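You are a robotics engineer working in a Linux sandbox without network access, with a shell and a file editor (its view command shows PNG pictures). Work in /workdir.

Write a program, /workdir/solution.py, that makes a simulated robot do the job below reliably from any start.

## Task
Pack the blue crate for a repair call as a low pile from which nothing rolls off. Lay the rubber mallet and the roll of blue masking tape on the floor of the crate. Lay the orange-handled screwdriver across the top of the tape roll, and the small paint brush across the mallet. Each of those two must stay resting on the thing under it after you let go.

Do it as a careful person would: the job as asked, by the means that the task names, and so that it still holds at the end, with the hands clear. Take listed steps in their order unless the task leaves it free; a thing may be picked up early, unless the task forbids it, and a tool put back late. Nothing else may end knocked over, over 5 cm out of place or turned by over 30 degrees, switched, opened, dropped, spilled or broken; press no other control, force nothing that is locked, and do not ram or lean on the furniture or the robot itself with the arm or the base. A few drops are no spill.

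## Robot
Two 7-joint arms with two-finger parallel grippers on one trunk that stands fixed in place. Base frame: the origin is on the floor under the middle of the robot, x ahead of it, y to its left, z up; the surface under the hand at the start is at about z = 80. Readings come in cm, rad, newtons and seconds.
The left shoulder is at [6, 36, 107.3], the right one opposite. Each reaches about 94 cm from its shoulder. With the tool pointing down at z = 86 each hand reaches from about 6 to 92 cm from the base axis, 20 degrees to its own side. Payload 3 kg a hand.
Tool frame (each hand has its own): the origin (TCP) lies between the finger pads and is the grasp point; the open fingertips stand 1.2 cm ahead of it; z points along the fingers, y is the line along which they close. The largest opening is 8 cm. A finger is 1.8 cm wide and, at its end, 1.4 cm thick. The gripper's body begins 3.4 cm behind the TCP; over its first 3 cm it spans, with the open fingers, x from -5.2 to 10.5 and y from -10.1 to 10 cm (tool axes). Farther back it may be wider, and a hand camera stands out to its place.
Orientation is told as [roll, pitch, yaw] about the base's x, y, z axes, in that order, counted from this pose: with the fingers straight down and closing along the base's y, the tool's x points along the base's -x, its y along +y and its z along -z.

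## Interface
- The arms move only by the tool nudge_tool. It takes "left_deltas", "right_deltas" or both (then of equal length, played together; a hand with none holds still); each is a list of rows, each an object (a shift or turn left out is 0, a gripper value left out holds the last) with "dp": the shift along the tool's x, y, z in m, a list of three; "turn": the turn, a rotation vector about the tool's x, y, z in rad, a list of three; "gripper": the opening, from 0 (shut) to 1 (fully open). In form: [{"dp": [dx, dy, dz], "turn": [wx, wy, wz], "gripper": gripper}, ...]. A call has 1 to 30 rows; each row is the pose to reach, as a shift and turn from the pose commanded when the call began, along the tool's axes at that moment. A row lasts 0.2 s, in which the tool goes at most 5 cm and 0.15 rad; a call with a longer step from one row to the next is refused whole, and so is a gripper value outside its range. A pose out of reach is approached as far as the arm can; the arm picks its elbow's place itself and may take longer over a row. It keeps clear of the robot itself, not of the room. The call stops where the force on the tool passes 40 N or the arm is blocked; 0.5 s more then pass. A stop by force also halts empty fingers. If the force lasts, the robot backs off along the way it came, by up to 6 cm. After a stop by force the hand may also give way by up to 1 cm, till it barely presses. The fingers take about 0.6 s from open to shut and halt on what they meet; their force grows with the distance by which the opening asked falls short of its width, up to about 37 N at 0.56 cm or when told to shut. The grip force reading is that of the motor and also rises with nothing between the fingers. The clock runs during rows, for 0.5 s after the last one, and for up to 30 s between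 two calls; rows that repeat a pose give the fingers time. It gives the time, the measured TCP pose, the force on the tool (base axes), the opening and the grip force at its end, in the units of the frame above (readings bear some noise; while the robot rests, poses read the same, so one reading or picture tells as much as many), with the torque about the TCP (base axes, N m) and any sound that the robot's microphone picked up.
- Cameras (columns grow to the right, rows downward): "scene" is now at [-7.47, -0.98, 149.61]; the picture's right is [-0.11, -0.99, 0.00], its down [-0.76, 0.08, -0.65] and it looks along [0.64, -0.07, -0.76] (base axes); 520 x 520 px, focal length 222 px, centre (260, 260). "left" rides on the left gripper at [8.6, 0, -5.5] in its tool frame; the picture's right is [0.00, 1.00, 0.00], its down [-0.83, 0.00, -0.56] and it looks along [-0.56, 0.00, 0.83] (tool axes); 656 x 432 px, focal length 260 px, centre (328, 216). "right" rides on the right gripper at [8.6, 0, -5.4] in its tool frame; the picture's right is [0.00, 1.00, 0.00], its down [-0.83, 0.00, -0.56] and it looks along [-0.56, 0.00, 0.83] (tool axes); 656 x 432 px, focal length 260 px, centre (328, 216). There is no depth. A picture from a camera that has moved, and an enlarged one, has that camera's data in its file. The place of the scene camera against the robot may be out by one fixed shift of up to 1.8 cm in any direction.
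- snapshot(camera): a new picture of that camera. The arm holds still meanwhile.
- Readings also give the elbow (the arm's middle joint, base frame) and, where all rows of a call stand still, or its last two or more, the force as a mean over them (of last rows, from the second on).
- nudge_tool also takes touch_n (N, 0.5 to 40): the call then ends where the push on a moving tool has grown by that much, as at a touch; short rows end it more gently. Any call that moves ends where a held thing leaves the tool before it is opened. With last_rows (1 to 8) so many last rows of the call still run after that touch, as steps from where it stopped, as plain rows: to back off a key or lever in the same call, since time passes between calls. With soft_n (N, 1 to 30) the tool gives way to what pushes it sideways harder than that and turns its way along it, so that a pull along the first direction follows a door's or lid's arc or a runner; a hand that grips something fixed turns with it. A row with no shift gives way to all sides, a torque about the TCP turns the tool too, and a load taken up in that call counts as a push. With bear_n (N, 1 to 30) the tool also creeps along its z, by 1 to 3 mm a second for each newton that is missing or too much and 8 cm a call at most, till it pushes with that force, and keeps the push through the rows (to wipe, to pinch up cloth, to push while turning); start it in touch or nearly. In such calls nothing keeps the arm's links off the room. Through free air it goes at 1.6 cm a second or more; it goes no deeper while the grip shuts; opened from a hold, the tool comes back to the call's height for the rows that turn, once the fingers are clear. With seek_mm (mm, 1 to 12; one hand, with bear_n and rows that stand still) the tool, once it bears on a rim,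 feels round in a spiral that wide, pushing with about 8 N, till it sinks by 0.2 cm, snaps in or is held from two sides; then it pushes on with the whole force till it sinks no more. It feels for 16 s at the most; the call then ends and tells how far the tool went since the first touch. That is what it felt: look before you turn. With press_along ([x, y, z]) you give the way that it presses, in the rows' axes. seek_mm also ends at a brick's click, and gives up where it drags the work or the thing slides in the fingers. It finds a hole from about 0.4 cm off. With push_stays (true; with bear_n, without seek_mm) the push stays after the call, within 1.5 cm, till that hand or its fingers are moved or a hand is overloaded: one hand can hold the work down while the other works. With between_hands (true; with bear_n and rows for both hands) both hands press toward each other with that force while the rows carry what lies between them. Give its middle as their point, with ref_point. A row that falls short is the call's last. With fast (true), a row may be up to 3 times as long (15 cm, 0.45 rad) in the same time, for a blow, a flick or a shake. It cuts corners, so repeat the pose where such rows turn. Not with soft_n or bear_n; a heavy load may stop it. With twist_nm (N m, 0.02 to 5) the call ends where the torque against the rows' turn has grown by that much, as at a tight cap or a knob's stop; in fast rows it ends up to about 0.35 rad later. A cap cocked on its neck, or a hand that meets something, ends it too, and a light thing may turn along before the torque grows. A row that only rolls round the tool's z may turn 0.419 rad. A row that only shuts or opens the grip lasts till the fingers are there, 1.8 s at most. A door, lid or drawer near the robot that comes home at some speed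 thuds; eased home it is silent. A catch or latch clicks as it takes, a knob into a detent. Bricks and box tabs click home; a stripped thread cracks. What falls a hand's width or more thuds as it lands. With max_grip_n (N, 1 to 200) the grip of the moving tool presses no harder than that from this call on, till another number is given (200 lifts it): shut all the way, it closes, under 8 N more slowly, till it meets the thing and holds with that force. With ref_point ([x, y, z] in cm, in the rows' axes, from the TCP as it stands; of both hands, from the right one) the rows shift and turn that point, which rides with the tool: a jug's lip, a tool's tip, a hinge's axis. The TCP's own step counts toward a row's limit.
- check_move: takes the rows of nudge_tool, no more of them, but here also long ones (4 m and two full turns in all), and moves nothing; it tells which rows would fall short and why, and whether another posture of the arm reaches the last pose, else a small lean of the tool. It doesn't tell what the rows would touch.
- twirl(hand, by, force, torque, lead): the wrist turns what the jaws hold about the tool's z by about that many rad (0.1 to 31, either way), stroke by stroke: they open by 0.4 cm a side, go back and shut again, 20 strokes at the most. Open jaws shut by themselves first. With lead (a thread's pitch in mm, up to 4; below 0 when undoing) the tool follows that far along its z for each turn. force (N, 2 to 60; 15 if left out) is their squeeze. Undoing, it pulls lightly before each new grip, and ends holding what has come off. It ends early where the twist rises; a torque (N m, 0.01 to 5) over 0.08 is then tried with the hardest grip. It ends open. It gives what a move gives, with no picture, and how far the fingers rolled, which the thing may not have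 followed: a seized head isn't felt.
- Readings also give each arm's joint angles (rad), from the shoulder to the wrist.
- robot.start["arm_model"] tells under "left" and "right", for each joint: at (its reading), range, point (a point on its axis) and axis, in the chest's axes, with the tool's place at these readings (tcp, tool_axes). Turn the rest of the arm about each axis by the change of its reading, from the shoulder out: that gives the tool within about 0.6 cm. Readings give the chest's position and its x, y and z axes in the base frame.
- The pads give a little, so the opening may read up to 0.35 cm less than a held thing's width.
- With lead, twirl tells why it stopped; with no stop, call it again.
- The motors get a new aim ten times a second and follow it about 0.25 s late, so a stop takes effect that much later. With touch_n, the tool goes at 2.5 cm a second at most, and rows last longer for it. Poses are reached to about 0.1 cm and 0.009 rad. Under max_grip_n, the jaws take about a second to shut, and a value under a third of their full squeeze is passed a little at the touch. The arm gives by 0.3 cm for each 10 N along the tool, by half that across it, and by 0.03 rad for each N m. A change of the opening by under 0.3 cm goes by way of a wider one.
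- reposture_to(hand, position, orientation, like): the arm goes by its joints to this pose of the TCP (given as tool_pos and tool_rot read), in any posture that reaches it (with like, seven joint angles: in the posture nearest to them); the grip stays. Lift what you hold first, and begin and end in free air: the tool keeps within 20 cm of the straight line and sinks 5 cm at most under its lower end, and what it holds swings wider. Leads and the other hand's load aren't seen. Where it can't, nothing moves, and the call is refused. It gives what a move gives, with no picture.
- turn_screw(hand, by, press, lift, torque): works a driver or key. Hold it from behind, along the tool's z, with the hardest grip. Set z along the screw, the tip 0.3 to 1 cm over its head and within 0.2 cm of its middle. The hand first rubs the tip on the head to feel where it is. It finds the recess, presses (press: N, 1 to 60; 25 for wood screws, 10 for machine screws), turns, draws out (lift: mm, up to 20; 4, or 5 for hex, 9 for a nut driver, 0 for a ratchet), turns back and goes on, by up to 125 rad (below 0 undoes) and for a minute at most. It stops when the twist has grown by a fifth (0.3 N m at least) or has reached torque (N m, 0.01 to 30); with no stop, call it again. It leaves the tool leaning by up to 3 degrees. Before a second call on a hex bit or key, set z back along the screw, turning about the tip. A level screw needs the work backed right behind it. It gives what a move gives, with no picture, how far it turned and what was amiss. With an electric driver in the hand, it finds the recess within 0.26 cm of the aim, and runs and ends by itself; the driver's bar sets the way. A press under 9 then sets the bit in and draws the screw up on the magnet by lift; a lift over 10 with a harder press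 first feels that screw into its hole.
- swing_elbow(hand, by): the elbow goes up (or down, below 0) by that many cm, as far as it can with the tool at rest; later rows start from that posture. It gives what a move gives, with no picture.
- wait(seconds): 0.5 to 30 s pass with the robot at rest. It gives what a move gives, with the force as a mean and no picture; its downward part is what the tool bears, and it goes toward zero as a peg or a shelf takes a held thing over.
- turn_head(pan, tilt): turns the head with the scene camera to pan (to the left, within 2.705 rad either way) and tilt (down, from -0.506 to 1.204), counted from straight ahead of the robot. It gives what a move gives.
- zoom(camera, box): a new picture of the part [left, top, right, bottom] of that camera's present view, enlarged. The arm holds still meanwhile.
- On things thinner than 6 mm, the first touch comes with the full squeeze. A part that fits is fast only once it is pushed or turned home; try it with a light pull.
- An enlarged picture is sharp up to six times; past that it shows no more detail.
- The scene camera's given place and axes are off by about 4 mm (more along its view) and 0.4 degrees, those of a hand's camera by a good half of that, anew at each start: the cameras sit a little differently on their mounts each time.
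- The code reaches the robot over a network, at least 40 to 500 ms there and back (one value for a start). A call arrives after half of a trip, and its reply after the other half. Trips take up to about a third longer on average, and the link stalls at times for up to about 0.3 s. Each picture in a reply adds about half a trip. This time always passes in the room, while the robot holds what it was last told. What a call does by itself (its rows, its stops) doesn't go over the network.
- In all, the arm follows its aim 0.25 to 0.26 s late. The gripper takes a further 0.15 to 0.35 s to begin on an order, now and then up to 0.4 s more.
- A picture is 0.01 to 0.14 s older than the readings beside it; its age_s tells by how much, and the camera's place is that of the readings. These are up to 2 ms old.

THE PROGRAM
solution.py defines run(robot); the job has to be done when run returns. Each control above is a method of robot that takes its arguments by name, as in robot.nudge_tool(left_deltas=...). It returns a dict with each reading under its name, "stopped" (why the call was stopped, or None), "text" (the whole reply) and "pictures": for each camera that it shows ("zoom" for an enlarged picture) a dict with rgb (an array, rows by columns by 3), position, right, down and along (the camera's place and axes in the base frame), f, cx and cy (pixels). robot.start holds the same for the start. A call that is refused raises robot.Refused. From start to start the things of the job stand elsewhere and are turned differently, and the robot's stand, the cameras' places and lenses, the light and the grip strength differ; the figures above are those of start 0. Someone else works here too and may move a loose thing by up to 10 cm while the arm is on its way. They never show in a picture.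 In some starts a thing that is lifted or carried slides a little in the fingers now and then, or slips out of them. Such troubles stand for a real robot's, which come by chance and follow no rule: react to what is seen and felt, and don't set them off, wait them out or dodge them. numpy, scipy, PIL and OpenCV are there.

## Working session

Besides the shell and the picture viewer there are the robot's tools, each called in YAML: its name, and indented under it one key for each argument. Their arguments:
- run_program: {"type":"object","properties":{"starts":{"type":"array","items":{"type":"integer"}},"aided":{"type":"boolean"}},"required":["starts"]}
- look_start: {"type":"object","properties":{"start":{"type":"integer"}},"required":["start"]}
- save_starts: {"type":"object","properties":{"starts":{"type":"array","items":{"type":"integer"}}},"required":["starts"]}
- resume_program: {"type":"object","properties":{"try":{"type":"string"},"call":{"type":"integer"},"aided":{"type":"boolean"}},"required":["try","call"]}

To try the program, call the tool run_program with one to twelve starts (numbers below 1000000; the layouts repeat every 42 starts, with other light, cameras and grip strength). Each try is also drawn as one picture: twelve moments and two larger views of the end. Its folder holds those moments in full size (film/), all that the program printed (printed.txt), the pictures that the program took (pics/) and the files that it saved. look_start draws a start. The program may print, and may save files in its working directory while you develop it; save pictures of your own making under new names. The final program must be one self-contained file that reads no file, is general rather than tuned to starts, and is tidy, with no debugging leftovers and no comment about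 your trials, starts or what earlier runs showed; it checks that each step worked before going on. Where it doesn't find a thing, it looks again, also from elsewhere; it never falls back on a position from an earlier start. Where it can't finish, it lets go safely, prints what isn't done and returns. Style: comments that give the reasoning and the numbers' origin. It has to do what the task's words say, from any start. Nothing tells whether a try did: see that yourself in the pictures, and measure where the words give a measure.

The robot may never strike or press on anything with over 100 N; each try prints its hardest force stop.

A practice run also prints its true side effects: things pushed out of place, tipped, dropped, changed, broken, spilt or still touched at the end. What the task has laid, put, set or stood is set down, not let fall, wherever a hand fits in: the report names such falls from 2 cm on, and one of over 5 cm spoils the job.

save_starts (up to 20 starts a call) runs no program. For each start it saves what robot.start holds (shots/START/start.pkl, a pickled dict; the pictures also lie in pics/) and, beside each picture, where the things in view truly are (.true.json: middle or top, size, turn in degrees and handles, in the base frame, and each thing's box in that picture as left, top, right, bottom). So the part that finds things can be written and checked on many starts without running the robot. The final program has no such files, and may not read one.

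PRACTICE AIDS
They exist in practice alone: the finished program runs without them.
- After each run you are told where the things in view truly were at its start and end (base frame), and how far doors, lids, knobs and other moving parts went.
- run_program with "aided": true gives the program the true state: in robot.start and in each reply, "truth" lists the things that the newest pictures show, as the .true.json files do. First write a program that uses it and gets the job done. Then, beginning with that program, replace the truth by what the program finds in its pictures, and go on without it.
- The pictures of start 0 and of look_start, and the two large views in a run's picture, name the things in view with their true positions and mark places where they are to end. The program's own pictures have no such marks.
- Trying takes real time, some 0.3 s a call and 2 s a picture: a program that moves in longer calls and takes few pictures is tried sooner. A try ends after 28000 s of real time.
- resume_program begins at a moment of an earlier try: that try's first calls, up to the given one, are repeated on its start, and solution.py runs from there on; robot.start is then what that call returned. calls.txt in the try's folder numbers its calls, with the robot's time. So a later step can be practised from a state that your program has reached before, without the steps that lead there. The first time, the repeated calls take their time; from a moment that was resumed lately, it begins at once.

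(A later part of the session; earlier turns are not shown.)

View /workdir/dev/o.png

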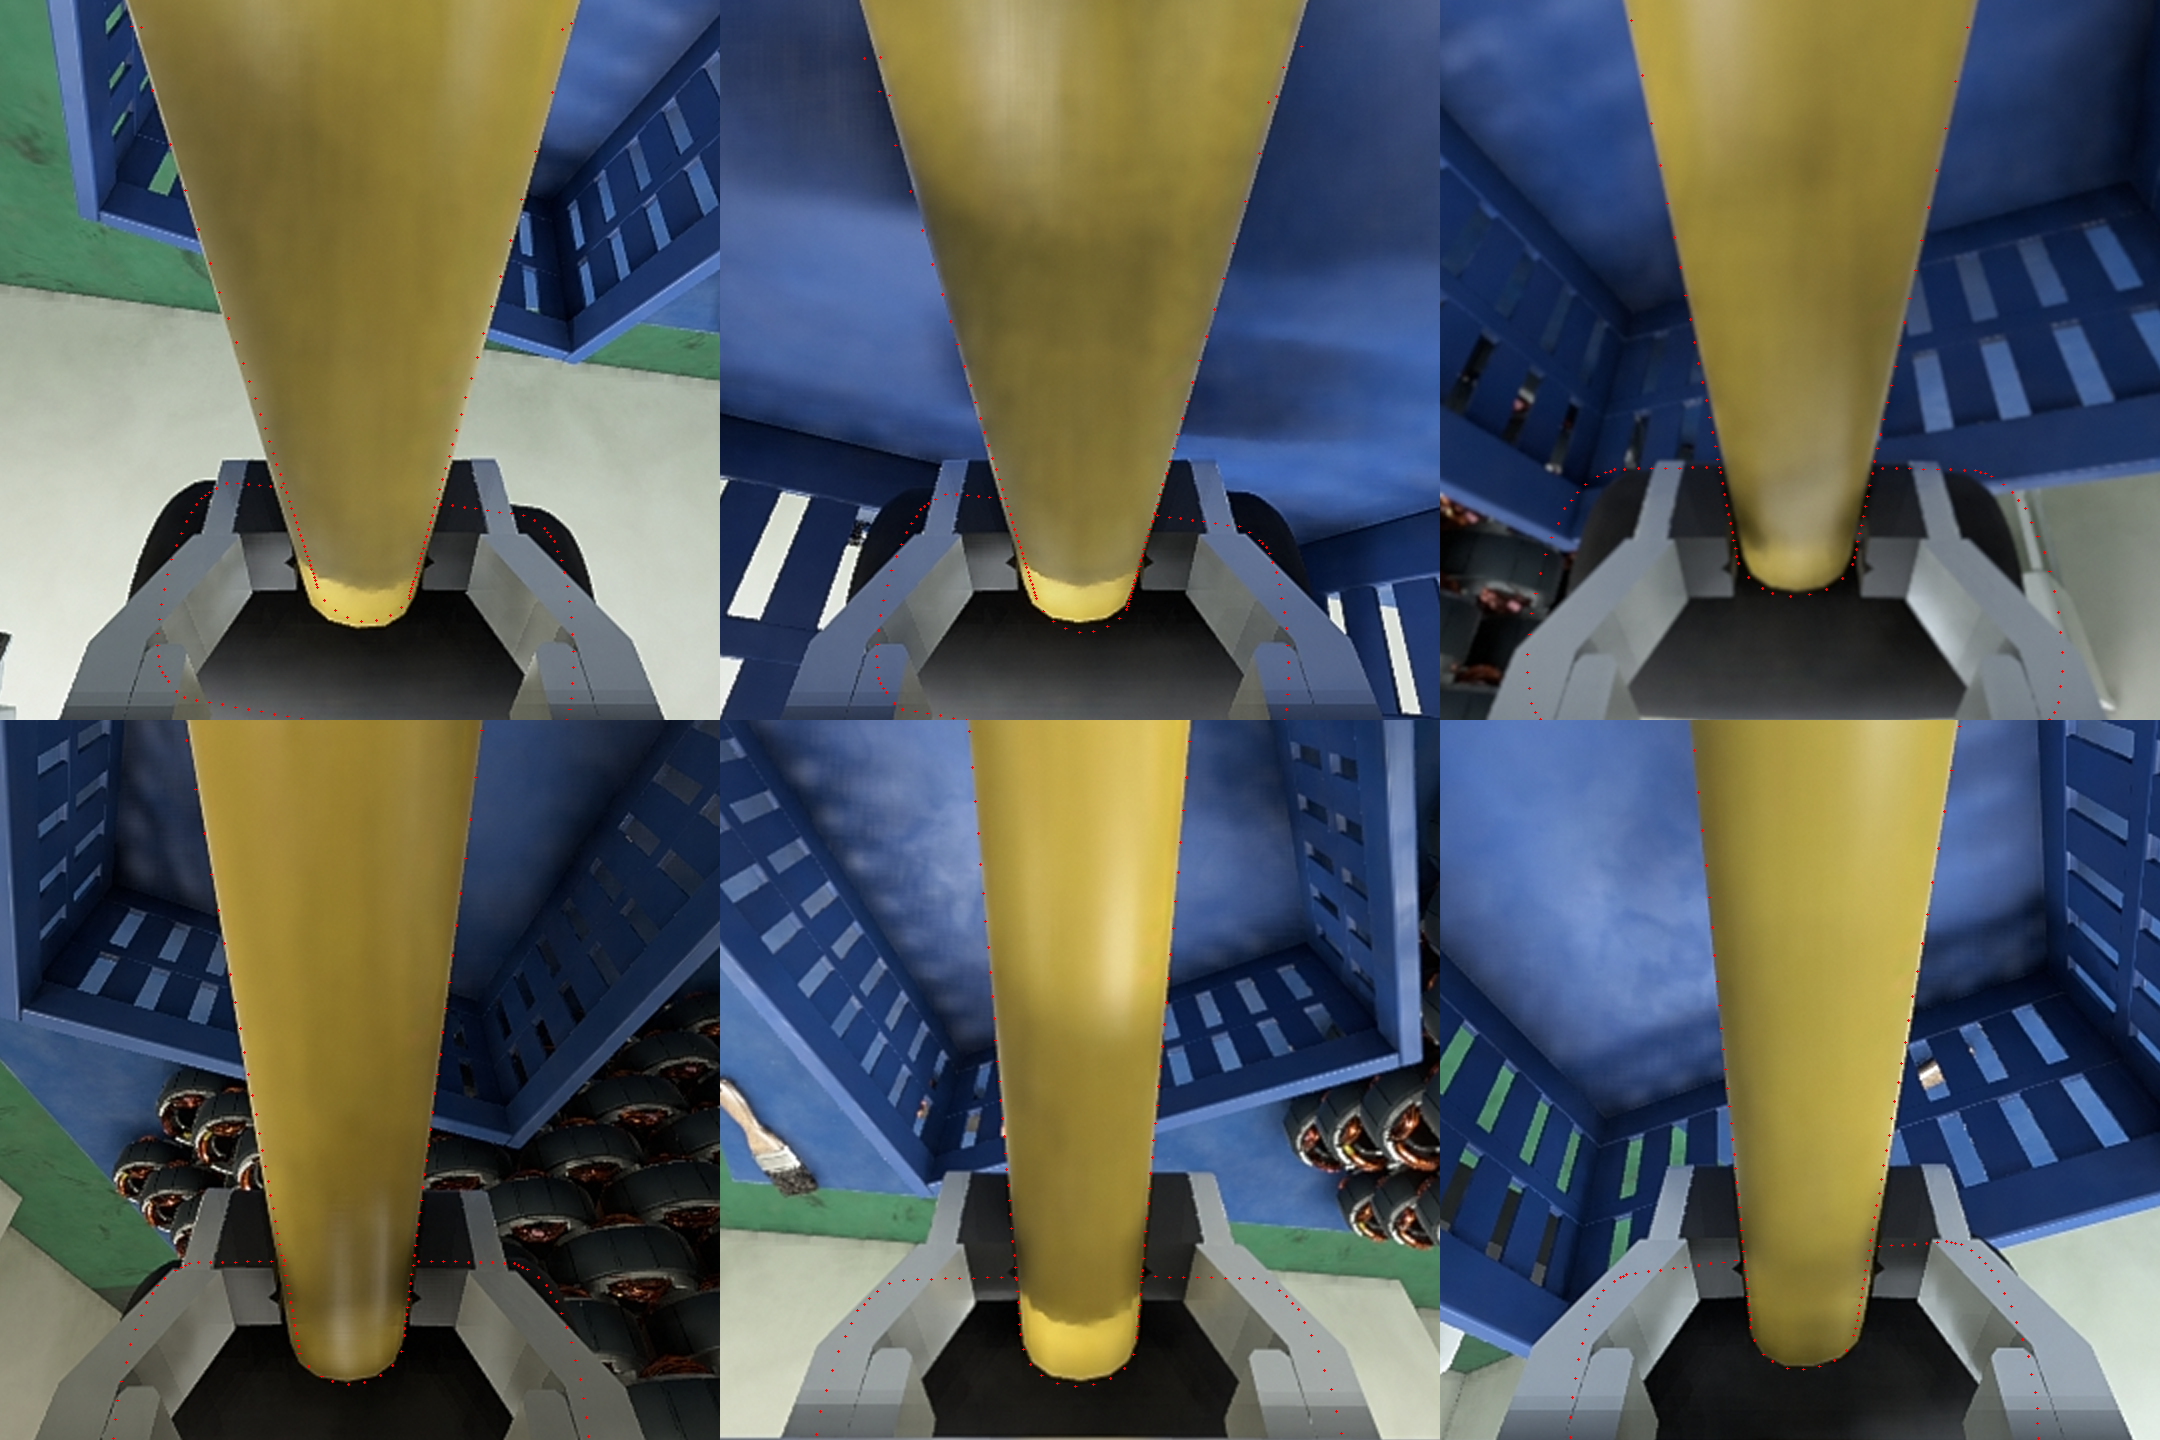

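```bash
cd /workdir/runs; sed -n '/ADVANCE screwdriver/,$p' 013_start5/log.txt | cut -c1-175 | grep -v -E "^\[[0-9]+ [0-9]+s\]  (held|below)" | sed -n 1,125p
```

```text
[64 133s] ADVANCE screwdriver
[65 141s] STROKE screwdriver right c4.7 (91.94,-41.96,84.56 y135.0 p-0.0 r-34.4) (85.49,-41.96,84.56 y135.0 p-0.0 r-34.4)
[68 149s]  see screwdriver True q0.85/0.89 n1 (92.57,-45.96,81.35 y-65.3 p4.2 r0.1) ERR s0.09 l-0.19 y-0.3 tz81.5 tilt0
[68 149s]  crate (65.27,-18.02,80.60 y75.5 p-0.0 r0.0) 
[71 155s]  see screwdriver True q0.91/0.79 n1 (92.54,-46.05,81.32 y-65.3 p2.6 r-0.0) ERR s0.16 l-0.25 y-0.3 tz81.5 tilt0
[73 161s]    stop  [91.93, -41.7, 84.6] [0.2, -0.6, -0.1]
[74 165s]  ended (85.52,-41.75,83.57 y136.0 p-0.0 r-34.4)
[78 171s]  see screwdriver True q0.84/0.78 n1 (90.18,-45.80,81.33 y-70.1 p4.2 r-0.2) ERR s0.18 l0.24 y2.9 tz81.5 tilt65
[78 171s] ADVANCE screwdriver
[78 171s] PICK screwdriver right c7.2 o5.9 tilt16 (87.68,-39.38,82.55 y111.0 p-8.7 r-13.5) at [-7.   0.   0.7] stop None
[81 174s]  see screwdriver True q0.82/0.66 n1 (90.21,-45.84,81.34 y-70.2 p3.9 r0.0) ERR s0.23 l0.26 y2.8 tz81.5 tilt65
[81 174s]  crate (64.93,-18.14,80.60 y74.5 p-0.0 r0.0) 
[84 181s]  see screwdriver True q0.91/0.67 n1 (90.18,-45.79,81.39 y-70.0 p5.4 r-0.0) ERR s0.17 l0.24 y3.0 tz81.5 tilt65
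[87 187s]  gripped 3.27 (-6.98,0.02,-0.23 y179.9 p-4.4 r-0.1)
[88 188s]    stop  [87.79, -39.37, 84.68] [-0.7, 2.0, 10.6]
[88 188s] SETBACK the screwdriver slipped out of the fingers
[90 193s] ADVANCE screwdriver
[90 193s] FIND screwdriver
[96 203s]  see screwdriver True q0.68/1.00 n10 (90.02,-45.81,81.28 y-70.0 p1.7 r-0.1) ERR s0.17 l0.17 y2.0 tz81.5 tilt65
[96 203s] PICK screwdriver right c8.1 o5.9 tilt9 (87.52,-39.28,82.13 y-70.3 p-0.6 r9.0) at [-7.   0.   0.6] stop None
[99 207s]  see screwdriver True q0.84/1.00 n1 (89.99,-45.60,81.35 y-69.0 p3.1 r0.1) ERR s-0.03 l0.21 y3.0 tz81.5 tilt65
[99 207s]  crate (64.93,-18.14,80.60 y74.5 p-0.0 r0.0) 
[102 214s]  see screwdriver True q0.82/1.00 n1 (89.95,-45.35,81.44 y-68.9 p4.8 r0.1) ERR s-0.29 l0.25 y3.1 tz81.5 tilt65
[105 220s]  gripped 3.28 (6.98,0.08,-0.89 y0.1 p1.7 r-0.1)
[109 229s]  crate (65.54,-17.78,80.60 y75.5 p-0.0 r0.0) ERR s-0.43 l0.34 y0.5 tz87.5 tilt0
[116 241s]    stop  [65.8, -13.11, 85.3] [0.5, 0.1, 1.5]
[116 241s]  down (72.10,-9.46,84.04 y30.0 p4.0 r0.0) dz0.08
[123 249s]  crate (65.42,-17.85,80.60 y75.5 p-0.0 r0.0) ERR s-0.32 l0.24 y0.5 tz87.5 tilt0
[123 249s]  see screwdriver True q0.72/1.00 n1 (71.33,-10.05,84.32 y31.7 p13.8 r1.0) ERR s-0.83 l0.29 y2.7 tz84.0 tilt65
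[123 249s] ADVANCE screwdriver
[123 249s] PICK screwdriver right c0.4 o5.9 tilt17 (67.22,-12.54,85.70 y-147.8 p-11.6 r12.4) at [-5.   0.   0.2] stop None
[127 260s]  see screwdriver True q0.68/0.52 n1 (72.13,-9.33,84.09 y32.0 p5.8 r0.8) ERR s0.21 l0.53 y3.0 tz84.0 tilt65
[127 260s]  crate (65.38,-18.36,80.60 y74.5 p-0.0 r0.0) ERR s0.18 l0.34 y-0.5 tz87.5 tilt0
[130 265s]  see screwdriver True q0.72/0.59 n1 (72.08,-9.48,84.13 y31.0 p7.9 r0.9) ERR s0.10 l0.43 y2.0 tz84.0 tilt65
[133 271s]  gripped 2.98 (-4.97,-0.09,-0.44 y-179.8 p2.3 r-0.1)
[137 280s]  crate (65.48,-17.97,80.60 y75.0 p-0.0 r0.0) ERR s-0.22 l0.34 y0.0 tz87.5 tilt0
[143 290s]    stop  [68.85, -8.8, 86.04] [0.2, -0.4, -0.4]
[144 291s]    stop  [68.85, -8.81, 86.03] [0.3, -0.5, -0.6]
[144 291s]  down (70.32,-13.99,84.04 y-75.0 p4.0 r9.1) dz1.27
[151 301s]  crate (65.41,-17.85,80.60 y75.5 p-0.0 r0.0) ERR s-0.32 l0.24 y0.5 tz87.5 tilt0
[151 301s]  see screwdriver True q0.64/1.00 n1 (70.78,-12.91,81.92 y-76.3 p3.6 r0.1) ERR s-0.69 l1.04 y1.7 tz83.7 tilt99
[151 301s] ADVANCE screwdriver
[151 301s] PICK screwdriver right c0.8 o5.9 tilt8 (69.60,-8.07,82.43 y103.7 p-8.2 r-0.1) at [-5.   0.   0.2] stop None
[154 308s]  see screwdriver True q0.70/0.74 n1 (70.06,-13.15,82.13 y-75.3 p18.4 r0.1) ERR s-0.61 l0.29 y2.7 tz83.7 tilt99
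[154 308s]  crate (66.12,-17.92,80.60 y76.0 p-0.0 r0.0) ERR s-0.43 l0.93 y1.0 tz87.5 tilt0
[157 315s]  see screwdriver True q0.68/0.76 n1 (70.07,-13.18,82.14 y-74.9 p22.3 r0.2) ERR s-0.57 l0.29 y3.1 tz83.7 tilt99
[159 318s]    stop  [68.78, -8.42, 84.44] [-0.2, -0.2, 0.2]
[159 318s] SETBACK the hand touched something on its way down to the screwdriver
[161 322s] ADVANCE mallet
[161 322s] PICK mallet right c2.5 o5.0 tilt8 (61.67,-23.39,83.15 y-83.6 p1.6 r-7.5) at [7.5 0.  0.3] stop None
[165 331s]  see mallet True q0.84/0.68 n1 (60.71,-15.53,82.70 y-83.7 p-3.5 r-0.3) ERR s0.03 l0.00 y0.3 tz83.5 tilt0
[165 331s]  crate (64.46,-18.31,80.60 y75.0 p-0.0 r0.0) ERR s0.37 l-0.57 y0.0 tz87.5 tilt0
[168 338s]  see mallet True q0.79/0.49 n1 (60.77,-15.86,82.75 y-83.4 p-3.9 r-0.4) ERR s0.37 l0.03 y0.6 tz83.5 tilt0
[171 343s]  gripped 2.29 (-7.42,0.13,-0.85 y-0.5 p-3.6 r6.8)
[175 349s]  crate (65.26,-18.42,80.60 y75.0 p-0.0 r0.0) ERR s0.27 l0.23 y0.0 tz87.5 tilt0
[182 362s]    stop  [61.91, -23.76, 83.38] [-0.2, -0.7, -2.9]
[182 362s]  down (61.29,-17.77,82.70 y-83.8 p-3.4 r0.0) dz0.14
[189 373s]  crate (65.50,-17.86,80.60 y75.5 p-0.0 r0.0) ERR s-0.34 l0.33 y0.5 tz87.5 tilt0
[189 373s]  see mallet True q0.83/0.82 n1 (60.83,-16.36,82.59 y-83.6 p-2.2 r-0.2) ERR s0.24 l-0.20 y0.4 tz83.5 tilt0
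[189 373s] ADVANCE screwdriver
[189 373s] PICK screwdriver right c0.3 o5.9 tilt14 (68.86,-8.79,84.22 y104.3 p-13.1 r-4.4) at [-5.   0.   0.2] stop None
[192 380s]  see screwdriver True q0.68/0.71 n1 (70.14,-13.12,82.14 y-74.1 p18.1 r0.3) ERR s-0.61 l0.38 y3.9 tz83.7 tilt99
[192 380s]  crate (66.11,-17.91,80.60 y76.0 p-0.0 r0.0) ERR s-0.45 l0.93 y1.0 tz87.5 tilt0
[195 385s]  see screwdriver True q0.69/0.75 n1 (70.11,-13.21,82.13 y-74.3 p22.1 r0.1) ERR s-0.53 l0.33 y3.7 tz83.7 tilt99
[197 390s]    stop  [68.78, -8.85, 84.83] [0.5, 0.3, 0.4]
[197 390s] SETBACK the hand touched something on its way down to the screwdriver
[199 394s] ADVANCE screwdriver
[199 394s] PICK screwdriver right c0.2 o5.9 tilt13 (68.88,-8.82,84.20 y105.7 p-13.0 r-0.1) at [-5.  -0.   0.2] stop None
[202 396s]  see screwdriver True q0.67/0.70 n1 (70.15,-13.11,82.15 y-74.7 p18.6 r0.1) ERR s-0.62 l0.39 y3.3 tz83.7 tilt99
[202 396s]  crate (66.33,-17.86,80.60 y76.0 p-0.0 r0.0) ERR s-0.55 l1.13 y1.0 tz87.5 tilt0
[205 402s]  see screwdriver True q0.69/0.74 n1 (70.10,-13.24,82.13 y-74.8 p22.1 r0.1) ERR s-0.50 l0.31 y3.2 tz83.7 tilt99
[207 406s]    stop  [68.9, -8.88, 84.52] [0.4, 0.0, 1.0]
[209 408s]  gripped 2.88 (-4.99,0.02,-1.48 y179.7 p9.2 r0.1)
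[213 414s]  crate (65.53,-17.75,80.60 y75.0 p-0.0 r0.0) ERR s-0.45 l0.33 y0.0 tz87.5 tilt0
[220 426s]    stop  [68.9, -9.01, 85.27] [-0.6, -0.3, -0.9]
[220 426s]  down (70.37,-14.09,84.04 y-75.0 p4.0 r9.1) dz0.28
[227 437s]  crate (65.41,-17.82,80.60 y75.5 p-0.0 r0.0) ERR s-0.35 l0.23 y0.5 tz87.5 tilt0
[227 437s]  see screwdriver True q0.60/1.00 n1 (70.99,-12.97,81.91 y-75.6 p3.5 r0.1) ERR s-0.61 l1.05 y1.4 tz83.7 tilt100
[227 437s] ADVANCE screwdriver
[227 437s] PICK screwdriver right c1.1 o5.9 tilt8 (69.75,-8.15,82.42 y104.4 p-8.1 r-0.1) at [-5.   0.   0.2] stop None
[230 443s]  see screwdriver True q0.69/0.73 n1 (70.26,-13.20,82.16 y-74.3 p18.4 r-0.1) ERR s-0.55 l0.29 y2.7 tz83.7 tilt100
[230 443s]  crate (66.11,-17.89,80.60 y76.0 p-0.0 r0.0) ERR s-0.46 l0.92 y1.0 tz87.5 tilt0
[233 450s]  see screwdriver True q0.66/0.76 n1 (70.31,-13.23,82.17 y-74.0 p22.0 r0.0) ERR s-0.51 l0.33 y3.0 tz83.7 tilt100
[235 453s]    stop  [68.95, -8.41, 84.45] [0.3, 0.3, -0.1]
[235 453s] SETBACK the hand touched something on its way down to the screwdriver
[237 458s] ADVANCE screwdriver
[237 458s] PICK screwdriver right c0.2 o5.9 tilt13 (69.04,-8.84,84.23 y106.0 p-12.8 r-0.0) at [-5.   0.   0.2] stop None
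[240 460s]  see screwdriver True q0.68/0.71 n1 (70.31,-13.13,82.19 y-74.0 p18.5 r0.1) ERR s-0.61 l0.36 y3.0 tz83.7 tilt100
[240 460s]  crate (66.33,-17.84,80.60 y76.5 p-0.0 r0.0) ERR s-0.57 l1.12 y1.5 tz87.5 tilt0
[243 466s]  see screwdriver True q0.69/0.75 n1 (70.29,-13.26,82.17 y-74.1 p21.8 r0.1) ERR s-0.48 l0.31 y2.9 tz83.7 tilt100
[245 470s]    stop  [69.02, -8.93, 84.5] [0.9, -0.2, -0.5]
[247 473s]  gripped 2.91 (-4.97,-0.03,-1.46 y180.0 p9.2 r0.0)
[251 479s]  crate (65.53,-17.73,80.60 y74.5 p-0.0 r0.0) ERR s-0.47 l0.32 y-0.5 tz87.5 tilt0
[258 492s]    stop  [69.02, -8.98, 84.71] [-0.1, 0.0, 1.3]
[258 492s]  down (70.41,-14.13,84.04 y-75.0 p4.0 r4.6) dz-0.29
[265 502s]  crate (65.51,-17.82,80.60 y75.5 p-0.0 r0.0) ERR s-0.37 l0.32 y0.5 tz87.5 tilt0
[265 502s]  see screwdriver True q0.66/0.81 n1 (70.27,-13.81,83.61 y-73.0 p9.8 r5.2) ERR s-0.00 l0.39 y4.0 tz83.7 tilt100
[265 502s] ADVANCE brush
[265 502s] PICK brush right c2.1 o6.1 tilt0 (49.91,-53.88,81.48 y-6.2 p0.0 r-0.4) at [ 2.5 -0.   0.9] stop None
[268 508s]  see brush True q0.75/1.00 n1 (52.85,-53.52,80.63 y173.6 p0.6 r-0.0) ERR s-0.05 l0.02 y-0.4 tz80.6 tilt0
[268 508s]  crate (65.48,-17.92,80.60 y75.0 p-0.0 r0.0) ERR s-0.27 l0.32 y0.0 tz87.5 tilt0
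[271 515s]  see brush True q0.76/1.00 n1 (52.87,-53.59,80.66 y174.8 p1.6 r0.0) ERR s-0.08 l0.08 y0.8 tz80.6 tilt0
[274 521s]  gripped 3.49 (2.46,0.04,-0.85 y-179.7 p0.0 r-0.2)
[279 533s]  crate (64.84,-18.37,80.60 y75.0 p-0.0 r0.0) ERR s0.33 l-0.18 y0.0 tz87.5 tilt0
[286 546s]    stop  [63.06, -20.44, 85.48] [0.8, 0.1, -0.4]
[286 546s]  down (60.76,-20.66,84.16 y6.8 p0.4 r-2.5) dz0.68
[287 546s]  crossing [1.21 3.65] true [1.09 4.61] (59.89,-20.66,84.29 y8.6 p3.2 r-2.3)
[289 547s]  crossing [0.51 3.44] true [0.37 4.49] (60.44,-20.45,84.32 y9.3 p4.3 r-2.0)
[296 560s]  crate (65.50,-17.82,80.60 y75.5 p-0.0 r0.0) ERR s-0.38 l0.32 y0.5 tz87.5 tilt0
[296 560s]  see brush True q0.79/0.87 n1 (61.43,-20.51,84.30 y6.5 p14.9 r-1.7) ERR s0.23 l0.06 y-0.5 tz84.4 tilt8
[296 560s] INSPECT
[300 568s]  crate (65.50,-17.82,80.60 y75.5 p-0.0 r0.0) ERR s-0.38 l0.32 y0.5 tz87.5 tilt0
[300 568s]  see mallet True q0.83/0.80 n1 (60.88,-16.40,82.52 y-83.9 p-3.6 r-0.0) ERR s0.29 l-0.15 y0.1 tz83.5 tilt0
[300 568s]  see tape True q0.96/0.73 n1 (69.40,-11.10,81.82 y50.8 p-0.4 r0.1) ERR s-0.03 l-0.20 y0.0 tz81.8 tilt0
[300 568s]  see screwdriver True q0.63/1.00 n1 (70.40,-13.60,83.39 y-72.4 p11.7 r4.4) ERR s-0.17 l0.55 y4.6 tz83.7 tilt100
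[300 568s]  see brush True q0.86/0.70 n1 (60.86,-20.79,84.45 y6.7 p7.9 r-0.5) ERR s-0.36 l-0.15 y-0.3 tz84.4 tilt8
[301 573s] END real 1283 tries {'mallet': (2, 2), 'tape': (1, 1), 'screwdriver': (9, 4), 'brush': (1, 1)}
```

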